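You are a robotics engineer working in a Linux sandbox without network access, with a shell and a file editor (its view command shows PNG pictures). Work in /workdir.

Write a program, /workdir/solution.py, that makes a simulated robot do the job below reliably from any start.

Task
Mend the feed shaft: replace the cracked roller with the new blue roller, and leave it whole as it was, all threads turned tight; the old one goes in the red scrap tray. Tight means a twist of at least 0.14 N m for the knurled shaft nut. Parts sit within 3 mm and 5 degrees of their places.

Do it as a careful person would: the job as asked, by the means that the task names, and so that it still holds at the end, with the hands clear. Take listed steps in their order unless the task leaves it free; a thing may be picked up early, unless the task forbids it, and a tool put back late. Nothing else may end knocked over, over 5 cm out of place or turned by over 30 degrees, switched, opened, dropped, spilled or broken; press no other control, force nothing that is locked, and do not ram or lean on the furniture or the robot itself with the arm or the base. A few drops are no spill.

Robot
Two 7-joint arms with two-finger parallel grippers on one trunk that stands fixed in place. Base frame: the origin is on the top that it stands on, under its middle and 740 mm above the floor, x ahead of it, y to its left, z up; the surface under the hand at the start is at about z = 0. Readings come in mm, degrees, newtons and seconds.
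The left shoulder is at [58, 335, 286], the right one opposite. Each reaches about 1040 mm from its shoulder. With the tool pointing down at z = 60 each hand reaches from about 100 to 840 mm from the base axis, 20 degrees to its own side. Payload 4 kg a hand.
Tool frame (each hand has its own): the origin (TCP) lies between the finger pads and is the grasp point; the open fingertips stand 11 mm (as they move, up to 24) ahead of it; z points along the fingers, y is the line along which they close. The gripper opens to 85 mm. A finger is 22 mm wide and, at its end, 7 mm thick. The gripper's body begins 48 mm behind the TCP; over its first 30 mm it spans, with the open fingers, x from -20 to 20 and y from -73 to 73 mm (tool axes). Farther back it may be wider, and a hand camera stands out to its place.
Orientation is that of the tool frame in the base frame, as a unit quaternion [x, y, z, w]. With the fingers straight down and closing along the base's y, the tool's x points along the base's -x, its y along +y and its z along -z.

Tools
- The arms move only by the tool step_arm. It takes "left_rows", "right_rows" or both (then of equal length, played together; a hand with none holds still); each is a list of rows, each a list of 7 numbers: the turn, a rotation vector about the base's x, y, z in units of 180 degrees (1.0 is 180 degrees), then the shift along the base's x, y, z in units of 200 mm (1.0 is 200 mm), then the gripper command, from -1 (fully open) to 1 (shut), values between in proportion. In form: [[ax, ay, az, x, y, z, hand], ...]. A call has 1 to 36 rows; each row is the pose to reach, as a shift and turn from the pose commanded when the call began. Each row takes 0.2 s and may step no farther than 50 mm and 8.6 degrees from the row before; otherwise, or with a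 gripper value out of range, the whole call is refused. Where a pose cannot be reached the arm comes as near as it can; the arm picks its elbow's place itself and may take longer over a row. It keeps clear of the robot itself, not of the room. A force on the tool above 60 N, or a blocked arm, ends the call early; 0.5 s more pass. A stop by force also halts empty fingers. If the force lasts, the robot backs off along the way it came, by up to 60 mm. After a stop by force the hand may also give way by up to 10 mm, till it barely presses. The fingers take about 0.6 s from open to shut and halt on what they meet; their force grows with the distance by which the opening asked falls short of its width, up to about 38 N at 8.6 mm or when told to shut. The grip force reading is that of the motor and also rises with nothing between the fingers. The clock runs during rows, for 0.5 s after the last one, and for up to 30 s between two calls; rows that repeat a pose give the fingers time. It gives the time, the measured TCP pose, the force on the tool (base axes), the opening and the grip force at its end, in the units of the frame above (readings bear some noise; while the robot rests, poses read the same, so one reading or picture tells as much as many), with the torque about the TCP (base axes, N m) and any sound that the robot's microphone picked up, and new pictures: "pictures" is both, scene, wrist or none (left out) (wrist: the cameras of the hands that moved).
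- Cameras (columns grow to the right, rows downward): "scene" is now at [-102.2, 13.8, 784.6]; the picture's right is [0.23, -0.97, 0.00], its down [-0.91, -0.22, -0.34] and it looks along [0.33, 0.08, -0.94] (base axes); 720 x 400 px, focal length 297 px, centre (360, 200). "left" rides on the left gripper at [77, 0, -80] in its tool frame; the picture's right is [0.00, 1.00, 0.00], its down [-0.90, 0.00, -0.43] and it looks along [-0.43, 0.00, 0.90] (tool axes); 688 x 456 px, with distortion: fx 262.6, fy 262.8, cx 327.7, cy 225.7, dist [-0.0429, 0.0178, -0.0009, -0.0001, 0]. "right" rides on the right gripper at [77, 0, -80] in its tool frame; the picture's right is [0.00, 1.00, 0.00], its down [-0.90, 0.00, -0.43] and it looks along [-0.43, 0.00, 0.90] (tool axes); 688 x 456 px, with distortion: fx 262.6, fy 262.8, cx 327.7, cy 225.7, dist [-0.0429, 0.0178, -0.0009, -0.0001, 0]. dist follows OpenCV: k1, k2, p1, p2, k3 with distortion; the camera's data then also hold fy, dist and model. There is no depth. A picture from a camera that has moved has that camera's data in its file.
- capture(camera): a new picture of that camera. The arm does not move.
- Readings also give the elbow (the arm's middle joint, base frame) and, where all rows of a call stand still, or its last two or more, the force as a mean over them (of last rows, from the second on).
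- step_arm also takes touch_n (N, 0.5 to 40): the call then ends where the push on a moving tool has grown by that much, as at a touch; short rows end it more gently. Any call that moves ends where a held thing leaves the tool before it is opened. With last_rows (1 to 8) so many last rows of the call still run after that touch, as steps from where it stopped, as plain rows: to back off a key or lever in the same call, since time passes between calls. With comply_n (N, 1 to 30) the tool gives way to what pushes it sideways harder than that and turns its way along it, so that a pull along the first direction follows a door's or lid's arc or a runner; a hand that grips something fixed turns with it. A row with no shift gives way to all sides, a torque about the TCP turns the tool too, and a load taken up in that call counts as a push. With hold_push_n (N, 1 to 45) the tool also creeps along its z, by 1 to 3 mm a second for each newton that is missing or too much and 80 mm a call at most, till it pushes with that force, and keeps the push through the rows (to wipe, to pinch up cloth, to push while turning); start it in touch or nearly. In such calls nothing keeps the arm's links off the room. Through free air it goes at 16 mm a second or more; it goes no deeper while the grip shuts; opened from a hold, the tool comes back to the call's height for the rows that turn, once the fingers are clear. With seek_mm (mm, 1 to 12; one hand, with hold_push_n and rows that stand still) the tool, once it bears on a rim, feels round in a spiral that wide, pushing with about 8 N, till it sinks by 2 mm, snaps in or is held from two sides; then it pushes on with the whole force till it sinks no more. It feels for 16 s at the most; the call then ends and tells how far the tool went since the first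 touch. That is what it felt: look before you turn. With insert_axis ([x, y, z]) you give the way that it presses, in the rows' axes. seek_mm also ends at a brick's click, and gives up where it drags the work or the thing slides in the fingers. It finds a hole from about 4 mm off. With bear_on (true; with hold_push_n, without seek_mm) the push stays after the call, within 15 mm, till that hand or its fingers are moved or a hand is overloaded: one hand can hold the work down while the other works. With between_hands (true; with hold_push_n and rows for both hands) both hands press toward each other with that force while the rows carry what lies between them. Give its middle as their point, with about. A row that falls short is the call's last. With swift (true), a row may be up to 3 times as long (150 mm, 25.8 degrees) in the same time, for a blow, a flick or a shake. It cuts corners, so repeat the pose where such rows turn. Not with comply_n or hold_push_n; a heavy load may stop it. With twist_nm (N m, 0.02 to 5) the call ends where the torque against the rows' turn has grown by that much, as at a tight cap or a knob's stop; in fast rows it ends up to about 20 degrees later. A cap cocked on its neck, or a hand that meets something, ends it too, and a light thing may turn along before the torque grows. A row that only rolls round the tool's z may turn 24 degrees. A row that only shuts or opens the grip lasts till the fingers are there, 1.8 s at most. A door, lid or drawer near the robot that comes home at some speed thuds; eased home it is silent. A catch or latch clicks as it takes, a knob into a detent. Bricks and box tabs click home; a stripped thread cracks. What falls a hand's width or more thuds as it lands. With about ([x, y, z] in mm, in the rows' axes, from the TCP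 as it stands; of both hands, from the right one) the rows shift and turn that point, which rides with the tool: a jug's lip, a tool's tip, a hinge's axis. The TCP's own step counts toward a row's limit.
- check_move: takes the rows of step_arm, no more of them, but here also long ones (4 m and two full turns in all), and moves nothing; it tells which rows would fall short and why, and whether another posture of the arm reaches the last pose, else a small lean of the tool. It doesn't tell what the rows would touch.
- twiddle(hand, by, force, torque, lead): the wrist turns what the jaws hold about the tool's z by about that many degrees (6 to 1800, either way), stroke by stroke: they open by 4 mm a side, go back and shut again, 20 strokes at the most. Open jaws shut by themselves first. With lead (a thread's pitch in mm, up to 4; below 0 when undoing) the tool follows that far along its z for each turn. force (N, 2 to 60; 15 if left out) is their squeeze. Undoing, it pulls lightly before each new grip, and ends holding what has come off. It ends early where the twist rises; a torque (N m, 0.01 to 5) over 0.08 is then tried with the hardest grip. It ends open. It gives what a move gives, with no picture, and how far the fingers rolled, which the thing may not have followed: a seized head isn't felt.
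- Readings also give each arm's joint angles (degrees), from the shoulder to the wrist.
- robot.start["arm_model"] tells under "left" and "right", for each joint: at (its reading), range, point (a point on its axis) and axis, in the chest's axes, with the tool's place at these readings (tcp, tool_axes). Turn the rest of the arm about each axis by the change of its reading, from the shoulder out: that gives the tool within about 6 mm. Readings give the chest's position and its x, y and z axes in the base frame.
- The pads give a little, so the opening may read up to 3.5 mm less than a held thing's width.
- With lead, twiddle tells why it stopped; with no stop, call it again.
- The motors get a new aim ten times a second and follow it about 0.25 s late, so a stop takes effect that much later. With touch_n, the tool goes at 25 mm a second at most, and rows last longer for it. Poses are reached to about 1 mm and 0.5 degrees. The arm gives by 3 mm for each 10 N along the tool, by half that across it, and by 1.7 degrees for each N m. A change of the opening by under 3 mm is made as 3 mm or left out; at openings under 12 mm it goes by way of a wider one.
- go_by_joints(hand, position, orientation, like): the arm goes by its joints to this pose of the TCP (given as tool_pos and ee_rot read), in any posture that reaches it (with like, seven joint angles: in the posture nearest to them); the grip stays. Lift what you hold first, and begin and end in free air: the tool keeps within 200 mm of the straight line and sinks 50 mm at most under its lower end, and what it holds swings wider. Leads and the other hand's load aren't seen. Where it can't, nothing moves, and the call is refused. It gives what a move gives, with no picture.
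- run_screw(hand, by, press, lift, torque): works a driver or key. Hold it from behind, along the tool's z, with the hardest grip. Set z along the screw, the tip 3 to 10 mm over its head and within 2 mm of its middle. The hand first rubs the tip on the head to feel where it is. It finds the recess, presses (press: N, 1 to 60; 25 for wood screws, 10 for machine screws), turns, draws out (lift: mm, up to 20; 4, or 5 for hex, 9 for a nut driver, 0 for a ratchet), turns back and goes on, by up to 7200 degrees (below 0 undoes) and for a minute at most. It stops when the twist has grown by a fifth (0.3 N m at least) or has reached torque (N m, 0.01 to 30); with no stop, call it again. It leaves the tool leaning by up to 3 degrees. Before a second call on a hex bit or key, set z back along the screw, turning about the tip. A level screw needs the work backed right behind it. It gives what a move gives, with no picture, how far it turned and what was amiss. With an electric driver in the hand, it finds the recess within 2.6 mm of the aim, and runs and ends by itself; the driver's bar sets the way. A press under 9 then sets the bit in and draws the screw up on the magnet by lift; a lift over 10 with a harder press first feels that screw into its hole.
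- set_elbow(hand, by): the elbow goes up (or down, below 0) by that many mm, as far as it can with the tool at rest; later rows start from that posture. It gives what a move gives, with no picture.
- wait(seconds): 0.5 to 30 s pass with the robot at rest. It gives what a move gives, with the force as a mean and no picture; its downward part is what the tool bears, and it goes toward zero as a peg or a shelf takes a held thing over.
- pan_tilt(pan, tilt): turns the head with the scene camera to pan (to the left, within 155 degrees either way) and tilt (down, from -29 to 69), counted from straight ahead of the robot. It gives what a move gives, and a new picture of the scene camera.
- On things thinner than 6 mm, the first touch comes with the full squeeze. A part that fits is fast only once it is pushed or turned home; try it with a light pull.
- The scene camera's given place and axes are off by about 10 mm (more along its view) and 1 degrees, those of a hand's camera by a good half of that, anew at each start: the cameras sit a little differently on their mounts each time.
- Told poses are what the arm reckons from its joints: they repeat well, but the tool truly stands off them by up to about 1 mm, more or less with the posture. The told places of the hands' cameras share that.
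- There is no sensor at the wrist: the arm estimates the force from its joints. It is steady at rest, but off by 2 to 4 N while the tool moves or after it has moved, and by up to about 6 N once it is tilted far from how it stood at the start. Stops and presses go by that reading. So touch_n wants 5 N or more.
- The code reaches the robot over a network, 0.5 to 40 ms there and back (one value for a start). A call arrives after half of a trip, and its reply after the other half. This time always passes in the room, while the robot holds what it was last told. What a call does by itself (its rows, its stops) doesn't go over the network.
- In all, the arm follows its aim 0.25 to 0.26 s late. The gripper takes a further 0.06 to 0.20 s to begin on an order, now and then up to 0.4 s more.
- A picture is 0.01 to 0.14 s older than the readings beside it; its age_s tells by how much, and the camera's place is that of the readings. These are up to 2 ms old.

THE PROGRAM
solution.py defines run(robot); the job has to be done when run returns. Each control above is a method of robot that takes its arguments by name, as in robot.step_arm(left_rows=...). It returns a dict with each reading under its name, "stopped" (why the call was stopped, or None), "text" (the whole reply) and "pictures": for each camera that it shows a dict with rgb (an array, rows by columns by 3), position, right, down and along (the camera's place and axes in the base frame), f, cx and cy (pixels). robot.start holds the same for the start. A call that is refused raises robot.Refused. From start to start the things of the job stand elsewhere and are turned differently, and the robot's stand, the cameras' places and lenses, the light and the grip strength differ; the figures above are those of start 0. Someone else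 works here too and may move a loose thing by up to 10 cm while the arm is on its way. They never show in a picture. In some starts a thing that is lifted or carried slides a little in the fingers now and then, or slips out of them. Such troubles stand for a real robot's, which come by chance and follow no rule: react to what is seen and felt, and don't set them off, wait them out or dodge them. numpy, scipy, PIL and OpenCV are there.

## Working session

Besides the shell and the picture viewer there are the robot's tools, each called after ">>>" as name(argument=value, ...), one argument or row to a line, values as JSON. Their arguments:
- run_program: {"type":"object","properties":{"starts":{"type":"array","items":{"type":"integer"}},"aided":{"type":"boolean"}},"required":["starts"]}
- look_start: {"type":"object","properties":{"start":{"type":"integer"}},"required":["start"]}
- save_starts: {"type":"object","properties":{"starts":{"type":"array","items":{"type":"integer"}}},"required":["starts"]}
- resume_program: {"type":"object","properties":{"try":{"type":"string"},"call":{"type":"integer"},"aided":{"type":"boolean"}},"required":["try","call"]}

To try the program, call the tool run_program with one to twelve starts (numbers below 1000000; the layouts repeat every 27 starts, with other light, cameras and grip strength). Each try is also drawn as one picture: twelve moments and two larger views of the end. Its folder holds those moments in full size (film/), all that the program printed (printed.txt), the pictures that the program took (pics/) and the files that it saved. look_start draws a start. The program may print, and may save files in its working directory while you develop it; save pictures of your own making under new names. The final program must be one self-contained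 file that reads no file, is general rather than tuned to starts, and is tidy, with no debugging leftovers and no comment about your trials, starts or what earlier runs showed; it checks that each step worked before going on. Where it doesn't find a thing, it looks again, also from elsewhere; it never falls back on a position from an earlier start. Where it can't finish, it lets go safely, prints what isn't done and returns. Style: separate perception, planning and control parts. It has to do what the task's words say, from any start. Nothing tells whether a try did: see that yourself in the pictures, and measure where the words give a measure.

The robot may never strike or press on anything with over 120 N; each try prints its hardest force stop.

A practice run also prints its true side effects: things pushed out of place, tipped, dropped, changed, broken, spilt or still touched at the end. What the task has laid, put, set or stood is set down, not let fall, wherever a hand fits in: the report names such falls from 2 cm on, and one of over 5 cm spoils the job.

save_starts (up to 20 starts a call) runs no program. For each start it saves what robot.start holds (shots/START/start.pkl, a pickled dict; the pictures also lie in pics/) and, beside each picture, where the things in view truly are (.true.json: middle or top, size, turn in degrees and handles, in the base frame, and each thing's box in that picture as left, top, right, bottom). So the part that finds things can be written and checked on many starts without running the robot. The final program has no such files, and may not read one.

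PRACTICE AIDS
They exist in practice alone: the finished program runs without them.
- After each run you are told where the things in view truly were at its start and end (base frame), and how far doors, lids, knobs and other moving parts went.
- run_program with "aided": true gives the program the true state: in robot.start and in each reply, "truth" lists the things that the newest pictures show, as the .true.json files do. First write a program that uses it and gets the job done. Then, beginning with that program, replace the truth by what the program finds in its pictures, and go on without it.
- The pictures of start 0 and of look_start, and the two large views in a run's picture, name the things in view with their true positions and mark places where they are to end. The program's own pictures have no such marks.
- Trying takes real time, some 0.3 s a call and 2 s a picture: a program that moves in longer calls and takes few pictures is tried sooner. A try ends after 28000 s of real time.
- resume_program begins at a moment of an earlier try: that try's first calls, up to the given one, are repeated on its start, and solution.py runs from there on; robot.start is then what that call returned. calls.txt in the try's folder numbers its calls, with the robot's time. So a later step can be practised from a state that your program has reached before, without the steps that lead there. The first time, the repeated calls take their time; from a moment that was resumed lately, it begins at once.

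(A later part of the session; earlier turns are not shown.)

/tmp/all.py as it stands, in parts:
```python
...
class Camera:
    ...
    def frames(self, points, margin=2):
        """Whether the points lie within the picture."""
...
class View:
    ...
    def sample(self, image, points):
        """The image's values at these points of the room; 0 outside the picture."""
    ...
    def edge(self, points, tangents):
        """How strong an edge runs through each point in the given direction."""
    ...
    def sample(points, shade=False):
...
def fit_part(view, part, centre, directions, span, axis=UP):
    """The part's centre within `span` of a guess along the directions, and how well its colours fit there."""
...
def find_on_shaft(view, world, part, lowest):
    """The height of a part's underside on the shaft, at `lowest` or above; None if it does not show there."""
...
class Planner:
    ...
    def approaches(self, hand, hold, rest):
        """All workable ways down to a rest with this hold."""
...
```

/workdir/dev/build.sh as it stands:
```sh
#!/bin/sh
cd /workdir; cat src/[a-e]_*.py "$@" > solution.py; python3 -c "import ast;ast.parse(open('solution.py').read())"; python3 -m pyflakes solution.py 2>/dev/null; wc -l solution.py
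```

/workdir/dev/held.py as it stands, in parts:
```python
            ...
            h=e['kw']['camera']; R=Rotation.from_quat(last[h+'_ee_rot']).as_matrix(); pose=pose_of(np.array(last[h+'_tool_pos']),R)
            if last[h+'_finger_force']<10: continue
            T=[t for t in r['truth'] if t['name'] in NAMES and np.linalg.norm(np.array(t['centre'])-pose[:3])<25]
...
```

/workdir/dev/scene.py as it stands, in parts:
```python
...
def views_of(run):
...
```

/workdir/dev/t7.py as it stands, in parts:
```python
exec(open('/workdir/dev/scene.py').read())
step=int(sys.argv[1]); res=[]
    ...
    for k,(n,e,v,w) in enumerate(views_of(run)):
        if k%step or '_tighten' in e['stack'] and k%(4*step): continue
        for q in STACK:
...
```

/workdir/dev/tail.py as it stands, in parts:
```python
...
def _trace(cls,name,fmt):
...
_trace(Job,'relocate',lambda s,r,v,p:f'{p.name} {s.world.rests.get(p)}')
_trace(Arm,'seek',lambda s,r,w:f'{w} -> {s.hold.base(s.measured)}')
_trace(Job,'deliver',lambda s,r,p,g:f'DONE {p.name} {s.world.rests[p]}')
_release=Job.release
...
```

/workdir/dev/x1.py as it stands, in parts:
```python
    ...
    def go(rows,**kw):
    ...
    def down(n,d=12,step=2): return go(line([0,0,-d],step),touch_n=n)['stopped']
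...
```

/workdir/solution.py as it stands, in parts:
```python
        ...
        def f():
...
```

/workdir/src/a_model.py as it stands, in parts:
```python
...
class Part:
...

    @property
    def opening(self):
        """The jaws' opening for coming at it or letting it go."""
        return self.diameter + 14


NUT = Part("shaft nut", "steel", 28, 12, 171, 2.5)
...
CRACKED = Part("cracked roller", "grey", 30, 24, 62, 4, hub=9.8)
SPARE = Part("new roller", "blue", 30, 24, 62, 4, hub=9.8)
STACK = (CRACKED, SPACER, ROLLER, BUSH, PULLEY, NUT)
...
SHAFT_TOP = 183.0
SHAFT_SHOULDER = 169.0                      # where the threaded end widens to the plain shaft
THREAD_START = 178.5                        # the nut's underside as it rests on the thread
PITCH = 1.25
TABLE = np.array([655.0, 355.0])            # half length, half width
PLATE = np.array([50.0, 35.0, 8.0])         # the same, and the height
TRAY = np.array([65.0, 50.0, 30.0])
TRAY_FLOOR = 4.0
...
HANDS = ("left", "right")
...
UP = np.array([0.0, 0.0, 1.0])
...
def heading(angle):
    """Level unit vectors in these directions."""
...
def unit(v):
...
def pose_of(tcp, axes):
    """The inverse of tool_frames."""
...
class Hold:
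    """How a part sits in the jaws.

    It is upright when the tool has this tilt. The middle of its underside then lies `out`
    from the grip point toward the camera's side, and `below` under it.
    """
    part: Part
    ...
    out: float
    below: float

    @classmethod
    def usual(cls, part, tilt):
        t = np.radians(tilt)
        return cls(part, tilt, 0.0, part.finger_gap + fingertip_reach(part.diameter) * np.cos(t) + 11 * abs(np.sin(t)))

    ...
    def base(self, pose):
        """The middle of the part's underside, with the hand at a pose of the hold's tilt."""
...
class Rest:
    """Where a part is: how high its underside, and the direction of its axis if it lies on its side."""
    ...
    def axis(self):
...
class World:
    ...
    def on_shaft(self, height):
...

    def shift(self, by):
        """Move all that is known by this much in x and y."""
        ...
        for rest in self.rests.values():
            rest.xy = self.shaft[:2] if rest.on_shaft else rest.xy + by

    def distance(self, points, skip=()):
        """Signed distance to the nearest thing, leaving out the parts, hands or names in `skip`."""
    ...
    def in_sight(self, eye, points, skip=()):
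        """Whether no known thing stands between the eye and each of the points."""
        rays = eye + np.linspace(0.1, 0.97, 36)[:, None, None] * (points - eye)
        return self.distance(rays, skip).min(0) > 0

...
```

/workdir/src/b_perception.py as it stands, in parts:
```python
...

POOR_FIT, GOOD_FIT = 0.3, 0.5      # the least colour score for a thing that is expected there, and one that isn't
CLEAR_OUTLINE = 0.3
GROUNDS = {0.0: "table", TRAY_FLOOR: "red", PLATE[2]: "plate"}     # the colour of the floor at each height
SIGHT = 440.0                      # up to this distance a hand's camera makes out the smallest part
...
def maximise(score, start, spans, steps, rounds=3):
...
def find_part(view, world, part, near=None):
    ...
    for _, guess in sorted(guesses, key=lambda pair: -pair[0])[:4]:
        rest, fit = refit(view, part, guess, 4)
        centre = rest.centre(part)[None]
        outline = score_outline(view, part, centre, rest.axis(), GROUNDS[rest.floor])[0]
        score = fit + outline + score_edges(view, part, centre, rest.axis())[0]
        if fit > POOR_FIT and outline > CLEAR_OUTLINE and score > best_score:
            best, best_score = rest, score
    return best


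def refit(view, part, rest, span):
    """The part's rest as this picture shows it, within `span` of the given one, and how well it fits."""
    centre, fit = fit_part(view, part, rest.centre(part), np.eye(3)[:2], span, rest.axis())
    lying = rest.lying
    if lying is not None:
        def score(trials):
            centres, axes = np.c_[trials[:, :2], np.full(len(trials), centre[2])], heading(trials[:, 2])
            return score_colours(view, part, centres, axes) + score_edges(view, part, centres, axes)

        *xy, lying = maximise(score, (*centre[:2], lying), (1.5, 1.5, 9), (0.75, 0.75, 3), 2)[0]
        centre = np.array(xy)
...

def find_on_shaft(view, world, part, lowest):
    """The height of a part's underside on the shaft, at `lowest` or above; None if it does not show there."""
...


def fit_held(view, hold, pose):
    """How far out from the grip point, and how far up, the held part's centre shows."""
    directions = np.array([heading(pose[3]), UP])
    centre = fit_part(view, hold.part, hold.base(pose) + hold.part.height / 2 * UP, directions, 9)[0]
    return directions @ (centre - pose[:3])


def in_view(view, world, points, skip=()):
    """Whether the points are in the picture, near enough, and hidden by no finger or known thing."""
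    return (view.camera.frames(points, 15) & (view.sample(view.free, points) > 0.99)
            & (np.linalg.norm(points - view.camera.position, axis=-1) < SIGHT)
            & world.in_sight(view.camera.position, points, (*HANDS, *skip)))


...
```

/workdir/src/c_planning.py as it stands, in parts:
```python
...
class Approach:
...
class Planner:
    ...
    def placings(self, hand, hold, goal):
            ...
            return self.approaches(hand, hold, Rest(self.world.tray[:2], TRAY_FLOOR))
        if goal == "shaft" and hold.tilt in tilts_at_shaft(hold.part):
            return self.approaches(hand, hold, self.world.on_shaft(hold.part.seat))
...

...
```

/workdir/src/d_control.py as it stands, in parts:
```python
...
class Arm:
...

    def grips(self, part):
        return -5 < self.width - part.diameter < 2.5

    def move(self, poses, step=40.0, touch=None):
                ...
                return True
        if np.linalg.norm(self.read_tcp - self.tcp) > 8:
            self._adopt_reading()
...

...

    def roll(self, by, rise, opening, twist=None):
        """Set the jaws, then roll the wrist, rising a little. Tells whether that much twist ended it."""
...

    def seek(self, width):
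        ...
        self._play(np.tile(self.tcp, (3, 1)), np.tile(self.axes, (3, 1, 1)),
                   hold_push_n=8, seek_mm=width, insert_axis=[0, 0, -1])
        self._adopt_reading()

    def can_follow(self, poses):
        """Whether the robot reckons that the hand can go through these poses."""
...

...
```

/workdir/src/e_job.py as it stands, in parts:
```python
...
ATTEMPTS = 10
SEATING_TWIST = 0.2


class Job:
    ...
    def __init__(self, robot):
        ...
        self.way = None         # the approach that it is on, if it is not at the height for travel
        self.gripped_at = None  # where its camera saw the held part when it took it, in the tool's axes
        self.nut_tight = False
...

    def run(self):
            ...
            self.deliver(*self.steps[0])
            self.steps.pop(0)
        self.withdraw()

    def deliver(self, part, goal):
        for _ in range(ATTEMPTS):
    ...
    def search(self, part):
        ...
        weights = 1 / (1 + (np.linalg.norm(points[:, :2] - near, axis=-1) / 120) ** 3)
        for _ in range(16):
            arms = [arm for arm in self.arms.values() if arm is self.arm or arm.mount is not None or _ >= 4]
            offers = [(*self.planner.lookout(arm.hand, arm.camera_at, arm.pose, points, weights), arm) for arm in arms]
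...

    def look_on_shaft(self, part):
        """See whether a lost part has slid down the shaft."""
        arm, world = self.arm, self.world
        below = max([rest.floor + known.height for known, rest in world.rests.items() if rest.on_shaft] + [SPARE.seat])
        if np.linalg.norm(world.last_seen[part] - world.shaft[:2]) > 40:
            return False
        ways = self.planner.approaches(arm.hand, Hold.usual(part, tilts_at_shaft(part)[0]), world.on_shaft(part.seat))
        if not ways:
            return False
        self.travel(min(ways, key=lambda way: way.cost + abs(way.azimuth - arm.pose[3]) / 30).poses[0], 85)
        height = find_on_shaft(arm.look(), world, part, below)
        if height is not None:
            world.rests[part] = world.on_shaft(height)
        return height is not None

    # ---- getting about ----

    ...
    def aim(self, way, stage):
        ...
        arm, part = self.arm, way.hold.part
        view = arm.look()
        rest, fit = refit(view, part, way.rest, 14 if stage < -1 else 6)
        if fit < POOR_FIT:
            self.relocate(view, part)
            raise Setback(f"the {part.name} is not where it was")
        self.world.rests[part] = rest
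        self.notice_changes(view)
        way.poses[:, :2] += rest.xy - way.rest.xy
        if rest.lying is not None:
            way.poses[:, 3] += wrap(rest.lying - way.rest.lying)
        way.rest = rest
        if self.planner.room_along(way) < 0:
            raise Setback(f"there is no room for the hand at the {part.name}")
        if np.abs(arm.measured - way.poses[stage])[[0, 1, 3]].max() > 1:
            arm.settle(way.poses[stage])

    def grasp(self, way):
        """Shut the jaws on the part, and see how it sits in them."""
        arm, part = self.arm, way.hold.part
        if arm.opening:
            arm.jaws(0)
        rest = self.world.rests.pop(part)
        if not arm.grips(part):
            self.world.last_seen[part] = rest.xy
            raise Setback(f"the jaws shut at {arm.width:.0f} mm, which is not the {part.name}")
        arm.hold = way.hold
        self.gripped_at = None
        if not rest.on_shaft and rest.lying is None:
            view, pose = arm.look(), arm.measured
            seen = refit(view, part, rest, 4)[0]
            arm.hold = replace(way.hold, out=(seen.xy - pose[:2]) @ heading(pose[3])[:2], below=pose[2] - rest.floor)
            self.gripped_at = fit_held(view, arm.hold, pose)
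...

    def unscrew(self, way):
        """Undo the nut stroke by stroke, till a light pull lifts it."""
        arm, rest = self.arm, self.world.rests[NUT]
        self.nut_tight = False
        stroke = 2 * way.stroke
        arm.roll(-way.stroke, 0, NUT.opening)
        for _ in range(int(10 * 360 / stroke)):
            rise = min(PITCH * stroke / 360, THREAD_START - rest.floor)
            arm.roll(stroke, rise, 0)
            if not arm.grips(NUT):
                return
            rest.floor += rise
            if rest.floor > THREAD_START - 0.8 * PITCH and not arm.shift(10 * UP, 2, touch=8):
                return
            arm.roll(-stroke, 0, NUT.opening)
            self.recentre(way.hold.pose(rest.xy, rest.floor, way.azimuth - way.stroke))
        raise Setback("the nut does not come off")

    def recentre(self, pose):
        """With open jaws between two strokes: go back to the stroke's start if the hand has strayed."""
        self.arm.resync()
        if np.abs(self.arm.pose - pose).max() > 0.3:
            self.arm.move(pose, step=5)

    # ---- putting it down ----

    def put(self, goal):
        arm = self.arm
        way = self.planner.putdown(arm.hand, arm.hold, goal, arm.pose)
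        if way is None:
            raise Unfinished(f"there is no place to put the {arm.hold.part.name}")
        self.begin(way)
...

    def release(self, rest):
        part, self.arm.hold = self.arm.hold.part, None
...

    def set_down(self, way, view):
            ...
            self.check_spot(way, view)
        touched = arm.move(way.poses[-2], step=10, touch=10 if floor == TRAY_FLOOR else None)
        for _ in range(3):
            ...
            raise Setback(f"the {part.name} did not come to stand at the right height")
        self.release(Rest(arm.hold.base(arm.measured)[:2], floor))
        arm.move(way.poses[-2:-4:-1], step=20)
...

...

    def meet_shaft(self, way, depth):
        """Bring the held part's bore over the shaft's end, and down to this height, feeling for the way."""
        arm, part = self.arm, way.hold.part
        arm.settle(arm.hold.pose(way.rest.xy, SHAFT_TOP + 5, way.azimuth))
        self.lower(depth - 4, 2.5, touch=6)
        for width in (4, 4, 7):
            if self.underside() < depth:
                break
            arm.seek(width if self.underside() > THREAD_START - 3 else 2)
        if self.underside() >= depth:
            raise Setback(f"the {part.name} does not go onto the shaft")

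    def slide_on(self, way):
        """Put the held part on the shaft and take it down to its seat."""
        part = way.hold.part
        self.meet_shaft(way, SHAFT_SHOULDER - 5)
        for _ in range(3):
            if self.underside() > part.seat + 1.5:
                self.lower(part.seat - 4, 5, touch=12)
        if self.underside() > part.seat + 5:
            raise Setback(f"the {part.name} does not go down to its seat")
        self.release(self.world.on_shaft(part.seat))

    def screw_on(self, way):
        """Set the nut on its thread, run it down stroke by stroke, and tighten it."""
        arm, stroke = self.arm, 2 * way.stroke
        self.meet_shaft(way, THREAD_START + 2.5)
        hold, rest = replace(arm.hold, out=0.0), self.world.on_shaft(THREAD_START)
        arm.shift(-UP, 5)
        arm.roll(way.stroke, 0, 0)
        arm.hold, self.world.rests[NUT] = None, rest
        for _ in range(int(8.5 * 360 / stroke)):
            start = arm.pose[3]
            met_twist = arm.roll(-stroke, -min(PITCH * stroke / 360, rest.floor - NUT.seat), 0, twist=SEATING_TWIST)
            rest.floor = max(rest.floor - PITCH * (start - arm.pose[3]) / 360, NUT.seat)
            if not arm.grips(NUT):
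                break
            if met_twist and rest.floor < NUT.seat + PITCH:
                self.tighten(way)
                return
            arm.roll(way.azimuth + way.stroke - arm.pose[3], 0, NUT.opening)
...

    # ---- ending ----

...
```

View /workdir/pics/m.png

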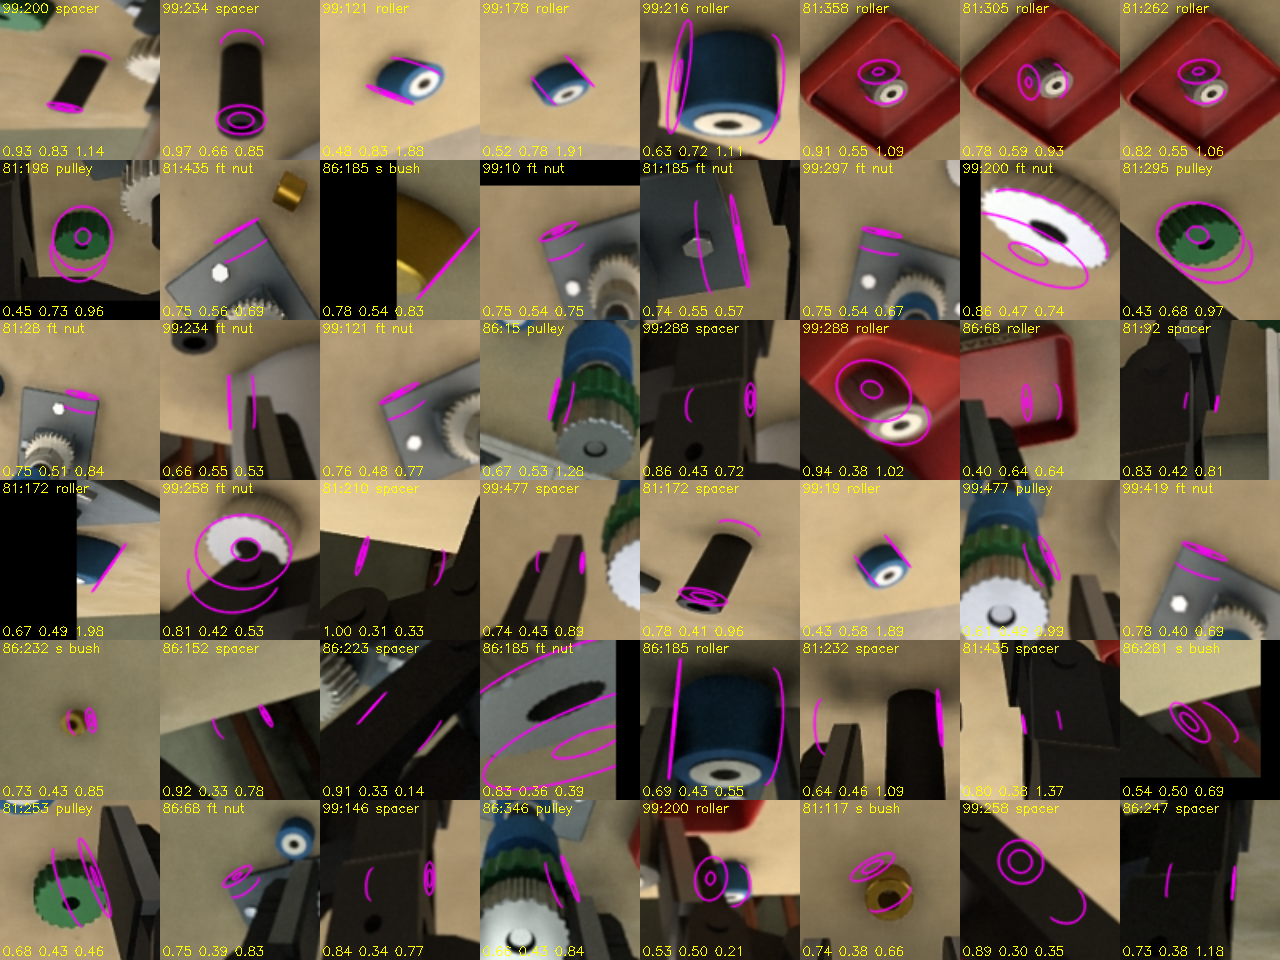

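```bash
cd /workdir && python3 - <<'EOF'
p='src/b_perception.py'; s=open(p).read()
s=s.replace('''        rest, fit = refit(view, part, guess, 4)
        centre = rest.centre(part)[None]
        outline = score_outline(view, part, centre, rest.axis(), GROUNDS[rest.floor])[0]
        score = fit + outline + score_edges(view, part, centre, rest.axis())[0]
        if fit > POOR_FIT and outline > CLEAR_OUTLINE and score > best_score:
            best, best_score = rest, score
    return best
''','''        rest, fit = refit(view, part, guess, 4)
        centre = rest.centre(part)[None]
        outline = score_outline(view, part, centre, rest.axis(), GROUNDS[rest.floor])[0]
        edges = score_edges(view, part, centre, rest.axis())[0]
        if (fit > GOOD_FIT and outline + 0.2 * edges > 0.7 and fit + outline + edges > best_score
                and not is_known_thing(view, world, part, rest)):
            best, best_score = rest, fit + outline + edges
    return best


def is_known_thing(view, world, part, rest):
    """Whether what looks like the part at this rest is, for a good share, a thing that is known to show there."""
    eye = view.camera.position
    points = np.vstack([circle(part.diameter / 3, z * part.height / 3, count=6) for z in (-1, 1)])
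    rays = part_points(view, rest.centre(part)[None], rest.axis(), points)[0] - eye
    on_floor = eye + rays * (rest.floor - eye[2]) / rays[:, 2:]
    ground = {TRAY_FLOOR: "tray", PLATE[2]: "plate"}.get(rest.floor)
    return world.in_sight(eye, on_floor, (part, ground, *HANDS)).mean() < 0.7
''')
s=s.replace("CLEAR_OUTLINE = 0.3\n","").replace("POOR_FIT, GOOD_FIT = 0.3, 0.5 ","POOR_FIT, GOOD_FIT = 0.3, 0.45")
a=s.index('def fit_held('); b=s.index('def in_view(')
s=s[:a]+'''def fit_held(view, hold, pose):
    """How far from where it should be the held part shows, across the camera's line of sight."""
    centre = hold.base(pose) + hold.part.height / 2 * UP
    across = unit(np.cross(heading(pose[3] + 90), centre - view.camera.position))

    def score(offsets):
        centres = centre + offsets * across
        return score_edges(view, hold.part, centres) + score_colours(view, hold.part, centres) / 2

    return maximise(score, [0], [10], [0.4], 2)[0][0]


'''+s[b:]
open(p,'w').write(s)
p='src/a_model.py'; s=open(p).read()
s=s.replace("np.linspace(0.1, 0.97, 36)","np.linspace(0.1, 0.98, 40)")
open(p,'w').write(s)
EOF
python3 dev/t7.py 3 runs/009_start81 runs/009_start86 runs/009_start99
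cat > dev/t8.py <<'EOF'
exec(open('/workdir/dev/scene.py').read())
for run in sys.argv[1:]:
    out=[]
    for n,e,v,w in views_of(run):
        r=v.rep; h=v.hand
        if r[h+'_finger_force']<10 or '_tighten' in e['stack']: continue
        pose=pose_of(*w.arms[h][1:]); T=sorted([t for t in v.truth if t['name'] in NAMES],key=lambda t:np.linalg.norm(np.array(t['centre'])-pose[:3]))
        q=NAMES[T[0]['name']]; hold=Hold.usual(q,round(pose[4]/5)*5)
        out.append(('\n' if 'grasp' in e['stack'] else '')+f"{n}{q.name[-4:]}{hold.tilt}:{fit_held(v,hold,pose):.1f}")
    print(run,' '.join(out).replace('\n','| '))
EOF
python3 dev/t8.py runs/009_start81 runs/009_start86 runs/009_start99
```

```text
cracked roller ok 13 p5 [0.6  0.35 1.85] med [0.81 0.73 2.17] 
cracked roller miss 3 86:185@209 86:264@204 99:288@314
long spacer ok 6 p5 [0.74 0.99 1.14] med [0.89 1.   1.4 ] 
long spacer miss 1 81:185@244
upper roller ok 14 p5 [0.63 0.61 1.71] med [0.86 0.94 2.23] 
upper roller false 1 81:172@0[0.67, 0.49, 1.97]L
brass bush ok 14 p5 [0.57 0.65 0.99] med [0.78 1.   1.37] 
brass bush false 1 86:185@0[0.78, 0.54, 0.83]L
belt pulley ok 12 p5 [0.53 0.82 1.06] med [0.6  0.97 1.24] 
belt pulley false 1 99:314@0[0.6, 0.65, 0.45]L
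shaft nut ok 14 p5 [0.81 0.63 1.52] med [0.9  0.72 1.9 ] 
new roller ok 3 p5 [0.96 0.52 1.43] med [0.99 0.98 2.05] 
max time 1.0774357318878174
runs/009_start81 73 nut0:0.0 92lley0:-0.1 111bush0:0.7 130ller0:-0.1 151acer30:0.4 170ller30:0.1 172ller30:0.4 | 187ller0:0.7 192ller0:0.4 | 210ller30:0.9 217ller30:1.3 | 235acer30:0.5 240acer30:0.4 | 257ller0:0.7 262ller0:0.8 273ller0:0.9 284ller0:0.9 | 300bush0:0.3 305bush0:0.7 318bush0:0.4 | 333lley0:0.8 338lley0:0.8 | 353 nut0:0.3 358 nut0:0.3
runs/009_start86 68 nut0:0.4 87lley0:2.7 106bush0:0.1 127ller20:0.1 146acer30:0.0 167ller30:-0.1 169ller30:0.0 | 185ller30:1.3 190ller30:1.5 | 207acer30:-0.1 212acer30:0.0 | 227ller0:0.1 232ller0:0.8 | 247bush20:-0.1 252bush20:0.3 | 266lley0:0.0 271lley0:0.1 | 285 nut0:0.0 290 nut0:-0.3
runs/009_start99 99 nut0:-0.4 121lley0:-0.1 140bush0:-0.3 159ller0:0.5 178acer30:-0.4 198ller30:-0.1 200ller30:0.0 | 218ller30:0.9 223ller30:1.1 | 238acer30:0.8 243acer30:0.3 | 258ller0:0.1 263ller0:0.0 275ller0:0.4 | 292bush0:-0.1 297bush0:-0.7 | 314lley0:0.1 319lley0:0.3 | 334 nut0:0.4 339 nut0:0.3
```

```bash
cd /workdir && python3 - <<'EOF'
def sub(p,pairs):
    s=open(p).read()
    for a,b in pairs:
        if isinstance(a,tuple):
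            i=s.index(a[0]); j=s.index(a[1],i); s=s[:i]+b+s[j:]
        else:
            assert s.count(a)==1,(p,a,s.count(a)); s=s.replace(a,b)
    open(p,'w').write(s)
open('dev/sub.py','w').write('''def sub(p,pairs):
    s=open(p).read()
    for a,b in pairs:
        if isinstance(a,tuple):
            i=s.index(a[0]); j=s.index(a[1],i); s=s[:i]+b+s[j:]
        else:
            assert s.count(a)==1,(p,a,s.count(a)); s=s.replace(a,b)
    open(p,'w').write(s)
''')
sub('src/a_model.py',[
('''    from the grip point toward the camera's side, and `below` under it.
    """''','''    from the grip point toward the camera's side, and `below` under it. A hold that is not
    `sure` will do to set the part down, but not to meet the shaft.
    """'''),
('''    below: float

    @classmethod
    def usual''','''    below: float
    sure: bool = True

    @classmethod
    def usual'''),
('''            rest.xy = self.shaft[:2] if rest.on_shaft else rest.xy + by
''','''            rest.xy = self.shaft[:2] if rest.on_shaft else rest.xy + by
        self.last_seen = {part: xy + by for part, xy in self.last_seen.items()}
'''),
('PITCH = 1.25\n','PITCH = 1.25\nTHREAD_TURNS = 6.3\n'),
])
sub('src/c_planning.py',[('if goal == "shaft" and hold.tilt in','if goal == "shaft" and hold.sure and hold.tilt in')])
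sub('src/d_control.py',[
('self.tcp) > 8:','self.tcp) > 12:'),
(('    def roll(self','    def can_follow'),'''    def roll(self, by, rise, opening):
        """Set the jaws, then roll the wrist, rising a little."""
        share = np.linspace(0, 1, int(np.ceil(abs(by) / ROW_ROLL)) + 1)[int(opening == self.opening):, None]
        self.opening, up = opening, -self.axes[:, 2]
        axes = Rotation.from_rotvec(share * by * up, degrees=True).as_matrix() @ self.axes
        if self._play(self.tcp + share * rise * up, axes):
            raise Setback(f"the {self.hand} wrist was stopped")

    def seek(self, width):
        """Feel round, pressing down. Tells whether the held part sank; if not, the hand has to be lifted clear."""
        height = self.read_tcp[2]
        stopped = self._play(np.tile(self.tcp, (3, 1)), np.tile(self.axes, (3, 1, 1)),
                             hold_push_n=8, seek_mm=width, insert_axis=-UP)
        self._adopt_reading()
        return stopped or self.read_tcp[2] < height - 20

    def wobble(self):
        """Rock the held part about its underside while pressing lightly, to work it over an edge."""
        phase = np.radians(45 * np.arange(17))
        turns = np.stack([1.5 * np.cos(phase), 1.5 * np.sin(phase), 6 * np.sin(phase / 2)], -1)
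        turns = Rotation.from_rotvec(np.vstack([turns, np.zeros(3)]), degrees=True).as_matrix()
        pivot = self.hold.base(self.pose)
        self._play(pivot + turns @ (self.tcp - pivot) - 2.5 * UP, turns @ self.axes)

'''),
('insert_axis=-UP','insert_axis=[0, 0, -1]'),
('''    def grips(self, part):''','''    @property
    def twist(self):
        """The torque on the hand about the vertical, in N m."""
        return self._reading("moment")[2]

    def grips(self, part):'''),
('''        if self._play(self.tcp + share * rise * up, axes):''','''        if self._play(self.tcp + share * rise * up, axes):'''),
])
sub('src/e_job.py',[
('SEATING_TWIST = 0.2\n','''LIGHT_GRIP = NUT.diameter - 4.5     # the opening at which the fingers turn the nut, but slip once it is seated
AIMED_TWIST, LEAST_TWIST = 0.3, 0.22    # in N m: enough over the 0.14 asked for to allow for the reading's error
'''),
("self.gripped_at = None  # where its camera saw the held part when it took it, in the tool's axes","self.gripped_at = None  # where its camera saw the held part when it took it"),
('''            self.steps.pop(0)
        self.withdraw()''','''            self.steps.pop(0)
            if not self.steps and not self.is_at(CRACKED, "tray"):
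                self.steps.append((CRACKED, "tray"))
        self.withdraw()'''),
('''        for _ in range(16):
            arms = [arm for arm in self.arms.values() if arm is self.arm or arm.mount is not None or _ >= 4]''',
'''        for looks in range(16):
            arms = [arm for arm in self.arms.values() if arm is self.arm or arm.mount is not None or looks >= 4]'''),
(('    def unscrew(self','    # ---- putting it down'),'''    def unscrew(self, way):
        """Undo the nut stroke by stroke, till a light pull lifts it."""
        arm, rest = self.arm, self.world.rests[NUT]
        self.nut_tight = False
        for _ in range(int((THREAD_TURNS + 3) * 180 / way.stroke)):
            self.wind_back(way, -way.stroke)
            self.turn_nut(2 * way.stroke, 0)
            if rest.floor > THREAD_START - 0.8 * PITCH and not arm.shift(10 * UP, 2, touch=8):
                return
        raise Setback("the nut does not come off")

    def wind_back(self, way, to):
        """Let go of the nut and roll the wrist to the start of a stroke, this far from the approach's azimuth."""
        arm, rest = self.arm, self.world.rests[NUT]
        start = Hold.usual(NUT, 0).pose(rest.xy, rest.floor, way.azimuth + to)
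        arm.roll(start[3] - arm.pose[3], 0, NUT.opening)
        arm.resync()
        if np.abs(arm.pose - start).max() > 0.3:
            arm.move(start, step=5)

    def turn_nut(self, by, opening):
        """Grip the nut and turn it, following its thread."""
        rest = self.world.rests[NUT]
        height = np.clip(rest.floor + PITCH * by / 360, NUT.seat, THREAD_START)
        self.arm.roll(by, height - rest.floor, opening)
        rest.floor = height
        if not self.arm.grips(NUT):
            self.world.last_seen[NUT] = self.world.rests.pop(NUT).xy
            raise Setback("the nut is not between the fingers")

'''),
(('        view = arm.look()\n        self.notice_slide','    def release('),'''        view = arm.look()
        self.notice_changes(view)
        if not way.rest.on_shaft:
            self.set_down(way, view)
        elif self.gripped_at is not None and abs(fit_held(view, arm.hold, arm.measured) - self.gripped_at) > 1.3:
            raise self.doubt_hold("has slid in the fingers")
        elif way.hold.part is NUT:
            self.screw_on(way)
        else:
            self.slide_on(way)

    def doubt_hold(self, trouble):
        """The setback after which the held part is stood on the table and taken anew."""
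        self.arm.hold = replace(self.arm.hold, sure=False)
        return Setback(f"the {self.arm.hold.part.name} {trouble}")

    def underside(self):
        """The height of the held part's underside."""
        return self.arm.hold.base(self.arm.measured)[2]

    def lower(self, height, touch):
        """Lower the held part till it bears on something, but not below this height. Tells whether it bears."""
        for _ in range(6):
            before = self.underside()
            if not self.arm.shift((height + self.arm.hold.below - self.arm.pose[2]) * UP, 2.8, touch):
                return False
            if self.underside() > before - 1:
                break
        return True

'''),
(('        touched = arm.move(way.poses[-2], step=10','        self.release(Rest(arm.hold'),'''        arm.move(way.poses[-2], step=10, touch=10)
        if not self.lower(floor - 14, touch=5) or self.underside() > floor + 9:
            self.planner.taken.append(way.rest.xy)
            raise Setback(f"the {part.name} did not come to stand at the right height")
'''),
(('    def meet_shaft(self','    # ---- ending'),'''    def meet_shaft(self, way, depth):
        """Bring the held part's bore over the shaft's end, and down below this height, feeling for the way."""
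        arm = self.arm
        for width in (4, 4, 5):
            arm.settle(arm.hold.pose(way.rest.xy, SHAFT_TOP + 7, way.azimuth))
            self.lower(SHAFT_SHOULDER - 7, touch=6)
            if (self.underside() < depth or arm.seek(width)) and self.underside() < depth:
                break
            arm.shift((SHAFT_TOP + 7 - self.underside()) * UP, 5)
        else:
            raise self.doubt_hold("does not go onto the shaft")
        if np.linalg.norm(arm.hold.base(arm.measured)[:2] - way.rest.xy) > 4.5:
            raise self.doubt_hold("has missed the shaft")

    def slide_on(self, way):
        """Put the held part on the shaft and take it down to its seat."""
        part = way.hold.part
        self.meet_shaft(way, SHAFT_TOP - 7)
        for _ in range(5):
            if self.underside() > SHAFT_SHOULDER - 3:
                self.arm.wobble()
            if not self.lower(part.seat - 12, touch=8):
                raise self.doubt_hold("finds no seat on the shaft")
            if self.underside() < part.seat + 6:
                self.release(self.world.on_shaft(part.seat))
                return
            if self.underside() <= SHAFT_SHOULDER - 3:
                self.arm.wobble()
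        raise self.doubt_hold("does not go down to its seat")

    def screw_on(self, way):
        """Set the nut on its thread, run it down with a light grip, and tighten it."""
        arm, world = self.arm, self.world
        self.meet_shaft(way, THREAD_START + 2.5)
        arm.shift(-UP, 5)
        arm.hold, world.rests[NUT] = None, world.on_shaft(THREAD_START)
        self.turn_nut(-way.stroke, 0)
        for turns in (THREAD_TURNS, 0.7, 0.7, 0.7):
            for _ in range(int(np.ceil(turns * 180 / way.stroke))):
                self.wind_back(way, way.stroke)
                self.turn_nut(-2 * way.stroke, LIGHT_GRIP)
            if self.tighten(way) > LEAST_TWIST and self.tighten(way) > LEAST_TWIST:
                break
        else:
            raise Setback("the nut does not get tight")
        height = find_on_shaft(arm.look(), world, NUT, NUT.seat)
        if height is not None and height > NUT.seat + 3:
            world.rests[NUT].floor = height
            raise Setback("the nut has jammed above its seat")
        self.nut_tight = True

    def tighten(self, way):
        """Turn the nut in small steps, with the hardest grip, till it resists. Gives the twist felt on letting go."""
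        arm = self.arm
        self.wind_back(way, way.stroke)
        slack = arm.twist
        for _ in range(16):
            self.turn_nut(-2.5, 0)
            if arm.twist - slack > AIMED_TWIST:
                break
        held = arm.twist
        arm.jaws(NUT.opening)
        return held - arm.twist

'''),
('''            if self.underside() > SHAFT_SHOULDER - 3:
                self.arm.wobble()
            if not''','''            if not'''),
('''            if self.underside() <= SHAFT_SHOULDER - 3:
                self.arm.wobble()
''','''            self.arm.wobble()
'''),
])
s=open('dev/tail.py').read()
s=s.replace("_trace(Job,'deliver'","""_trace(Job,'tighten',lambda s,r,w:f'{r:.2f} az {s.arm.pose[3]-w.azimuth-w.stroke:.1f}')
def _tr(cls,name,fmt):
    fn=getattr(cls,name)
    def wrapped(self,*a,**k):
        r=fn(self,*a,**k); print(f'   {name}',fmt(self,r,*a)); return r
    setattr(cls,name,wrapped)
_tr(Arm,'wobble',lambda s,r:f'{s.hold.base(s.measured)}')
def _tf(name):
    fn=globals()[name]
    def wrapped(*a,**k):
        r=fn(*a,**k); print(f'   {name}',r); return r
    globals()[name]=wrapped
_tf('fit_held'); _tf('find_on_shaft')
_trace(Job,'deliver'""").replace("f'{w} -> {s.hold.base(s.measured)}'","f'{w} {r} -> {s.hold.base(s.measured)}'")
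open('dev/tail.py','w').write(s)
EOF
cat > dev/t9.py <<'EOF'
exec(open('/workdir/dev/scene.py').read())
for run in sys.argv[1:]:
    out=[]
    for n,e,v,w in views_of(run):
        pose=pose_of(*w.arms[v.hand][1:])
        if np.linalg.norm(pose[:2]-w.shaft[:2])>8 or ('_tighten' in e['stack'] and n%5): continue
        on=sorted([(r.floor,q) for q,r in w.rests.items() if r.on_shaft and r.floor<185],key=lambda x:x[0])
        top=on[-1][0]+on[-1][1].height if on else 62
        pos='-' if not on else f"{on[-1][1].name[-4:]}@{on[-1][0]:.0f}={find_on_shaft(v,w,on[-1][1],on[-1][1].seat if on[-1][0]>70 else 62)}"
        neg=[q.name[-4:]+'@%.0f'%h for q in STACK if abs(max(q.seat-1,top)-top)<2 and q.seat>=top-2 for h in [find_on_shaft(v,w,q,top)] if h is not None]
        out.append(f'{n}[{pos[:16]}]'+(' FALSE'+str(neg) if neg else ''))
    print(run,' '.join(out))
EOF
python3 dev/t9.py runs/009_start81 runs/009_start86 runs/009_start99
```

```text
runs/009_start81 217[-] FALSE['ller@73'] 240[ller@62=62] FALSE['acer@174'] 262[ller@62=62] FALSE['acer@96'] 273[ller@62=62] FALSE['acer@96'] 284[ller@62=62] FALSE['acer@101'] 305[ller@120=119.655] 318[ller@120=119.544] 338[ller@120=119.6] 358[lley@144=158] FALSE['lley@156'] 400[ nut@171=None] 410[ nut@171=None] 415[ nut@171=185.344] 420[ nut@171=171.0] 425[ nut@171=171.0] 430[ nut@171=171.333] 435[ nut@171=171.0] 440[ nut@171=171.933] 445[ nut@171=171.933] 450[ nut@171=171.933] 455[ nut@171=171.977] 460[ nut@171=171.922] 465[ nut@171=184.733]
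runs/009_start86 15[ nut@171=170.733] 190[-] FALSE['ller@182'] 212[ller@62=62] FALSE['acer@186'] 232[acer@86=86] 252[ller@120=119.233] 271[bush@144=153.122] 290[lley@158=158]
runs/009_start99 10[ nut@171=168.877] 19[ nut@171=170.077] 223[-] FALSE['ller@77'] 243[ller@62=62] FALSE['acer@173'] 263[acer@86=86] 275[acer@86=86] 297[ller@120=116.166] 319[bush@144=144] 339[lley@158=158]
```

```bash
cd /workdir && cat > dev/t9.py <<'EOF'
exec(open('/workdir/dev/scene.py').read())
R={}
for run in sys.argv[1:]:
    for n,e,v,w in views_of(run):
        if '_tighten' in e['stack'] and n%15: continue
        on=sorted([(r.floor,q) for q,r in w.rests.items() if r.on_shaft and r.floor<185],key=lambda x:x[0])
        if run.endswith('81') and n>245: continue
        top=on[-1][0]+on[-1][1].height if on else 62
        hyp=[(on[-1][1],on[-1][0],'pos')] if on else []
        hyp+=[(q,h,k) for q in STACK+(SPARE,) if abs(q.seat-top)<2.5 for h,k in ((q.seat,'neg seat'),(THREAD_START if q is NUT else SHAFT_SHOULDER,'neg high'))]
        for q,h,k in hyp:
            c=np.r_[w.shaft[:2],h+q.height/2]; P=c+circle(q.diameter/2,q.height/2,count=8); P=np.vstack([P,P-[0,0,q.height]])
            if not (v.camera.frames(P,5).all() and v.sample(v.free,P).mean()>0.8 and np.linalg.norm(c-v.camera.position)<320): continue
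            c2,fit=fit_part(v,q,c,np.eye(3)[:2],1)
            ed=score_edges(v,q,c2[None])[0]
            R.setdefault((q.name,k),[]).append((fit,ed,run[-2:]+':%d'%n))
for k in sorted(R):
    x=sorted(R[k],key=lambda x:(x[0]+x[1]/2)*(1 if k[1]=='pos' else -1)); print(k,len(x),' '.join('%.2f/%.2f(%s)'%y for y in x[:4]))
EOF
python3 dev/t9.py runs/009_start81 runs/009_start86 runs/009_start99
```

```text
('belt pulley', 'neg high') 3 0.19/0.77(86:271) 0.11/0.83(99:319) 0.00/0.67(99:121)
('belt pulley', 'neg seat') 4 0.14/0.82(86:271) 0.12/0.86(99:319) 0.02/0.79(81:92) 0.05/0.74(99:121)
('belt pulley', 'pos') 4 0.92/1.04(99:339) 0.95/1.01(99:109) 0.93/1.12(86:290) 0.90/1.29(81:73)
('brass bush', 'neg high') 4 0.18/1.05(86:106) 0.00/0.76(99:297) 0.00/0.65(86:252) 0.00/0.58(99:140)
('brass bush', 'neg seat') 4 0.00/1.22(99:297) 0.01/1.05(86:252) 0.03/0.97(86:106) 0.00/0.98(99:140)
('brass bush', 'pos') 4 0.25/1.60(99:121) 0.44/1.58(99:319) 0.46/1.60(81:92) 0.52/1.54(86:271)
('cracked roller', 'neg high') 6 0.32/0.91(81:192) 0.34/0.51(81:217) 0.32/0.42(99:223) 0.16/0.61(86:190)
('cracked roller', 'neg seat') 7 0.46/0.69(86:167) 0.31/0.88(81:217) 0.33/0.80(99:223) 0.38/0.63(81:192)
('long spacer', 'neg high') 3 0.43/0.67(81:240) 0.39/0.61(86:212) 0.21/0.55(99:243)
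('long spacer', 'neg seat') 4 0.00/0.76(86:212) 0.06/0.60(99:178) 0.00/0.71(81:240) 0.00/0.65(99:243)
('long spacer', 'pos') 4 0.65/1.06(99:275) 0.67/1.10(99:263) 0.67/1.14(86:232) 0.97/1.09(86:127)
('new roller', 'neg high') 6 0.06/0.91(81:192) 0.08/0.65(86:190) 0.00/0.58(99:198) 0.00/0.53(81:217)
('new roller', 'neg seat') 7 0.04/0.88(81:217) 0.04/0.85(86:190) 0.04/0.80(99:223) 0.04/0.69(86:167)
('new roller', 'pos') 4 0.81/1.72(99:297) 0.85/1.79(99:140) 0.88/1.86(86:252) 0.93/1.77(86:106)
('shaft nut', 'neg high') 4 0.21/0.59(86:290) 0.12/0.60(99:339) 0.07/0.54(99:109) -0.13/0.61(81:73)
('shaft nut', 'neg seat') 4 -0.29/0.81(86:290) -0.40/0.84(99:109) -0.39/0.72(99:339) -0.39/0.70(81:73)
('shaft nut', 'pos') 17 0.35/1.12(86:15) 0.40/1.10(86:9) 0.37/1.51(81:22) 0.42/1.43(99:19)
('upper roller', 'neg high') 4 0.25/0.79(99:263) 0.22/0.79(99:275) 0.25/0.71(86:232) 0.00/0.48(99:159)
('upper roller', 'neg seat') 4 0.30/0.92(86:232) 0.12/0.85(99:263) 0.09/0.85(99:275) 0.06/0.52(99:159)
('upper roller', 'pos') 3 0.80/1.75(99:243) 0.88/1.98(86:212) 0.91/1.95(81:240)
```

```bash
cd /workdir && python3 - <<'EOF'
exec(open('dev/sub.py').read())
sub('src/b_perception.py',[(('def find_on_shaft(','def fit_held('),'''def find_on_shaft(view, world, part):
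    """The height of the part's underside, if it shows in its seat or caught near the shaft's end; else None."""
    def score(height):
        centre, fit = fit_part(view, part, np.r_[world.shaft[:2], height + part.height / 2], np.eye(3)[:2], 1)
        return (fit + score_edges(view, part, centre[None])[0]) * (fit > 0.2)

    best, height = max((score(z), z) for z in (part.seat, THREAD_START if part is NUT else SHAFT_SHOULDER))
    return height if best > 1.35 else None


''')])
sub('src/e_job.py',[
('''        height = find_on_shaft(arm.look(), world, NUT, NUT.seat)
        if height is not None and height > NUT.seat + 3:
            world.rests[NUT].floor = height
''','''        if find_on_shaft(arm.look(), world, NUT) == THREAD_START:
            world.rests[NUT].floor = THREAD_START
'''),
(('    def look_on_shaft(','    # ---- getting about'),'''    def look_on_shaft(self, part):
        """See whether a part that was lost at the shaft has slid down it."""
        arm, world = self.arm, self.world
        if np.linalg.norm(world.last_seen[part] - world.shaft[:2]) > 25 or not world.is_next_on_shaft(part):
            return False
        ways = self.planner.approaches(arm.hand, Hold.usual(NUT, 0), world.on_shaft(NUT.seat))
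        if not ways:
            return False
        self.travel(min(ways, key=lambda way: way.cost + abs(way.azimuth - arm.pose[3]) / 10).poses[0], 85)
        height = find_on_shaft(arm.look(), world, part)
        if height is not None:
            world.rests[part] = world.on_shaft(height)
        return height is not None

'''),
])
sub('src/a_model.py',[('''    def shift(self, by):''','''    def is_next_on_shaft(self, part):
        """Whether the shaft is built up just to this part's seat."""
        tops = [known.seat + known.height for known, rest in self.rests.items() if rest.on_shaft]
        return abs(max(tops, default=SPARE.seat) - part.seat) < 2

    def shift(self, by):''')])
EOF
cat > /tmp/a.py <<'EOF'
exec(open('/workdir/dev/scene.py').read())
for run in ('runs/009_start81','runs/009_start86','runs/009_start99'):
    print([find_on_shaft(v,w,NUT) for n,e,v,w in views_of(run) if '_tighten' in e['stack']])
EOF
python3 /tmp/a.py; dev/build.sh dev/tail.py
```

```text
[171, 171, 171, None, 171, 171, 171, 171, 171, 171, 171, 171, 171, 171, 171, 171]
[171, 171, 171, 171, 171, 171, 171, 171, 171, 171, 171, 171, 171, 171, 171, 171]
[171, 171, 171, 171, 171, 171, 171, 171, 171, 171, 171, 171, 171, 171, 171, 171]
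1804 solution.py
```

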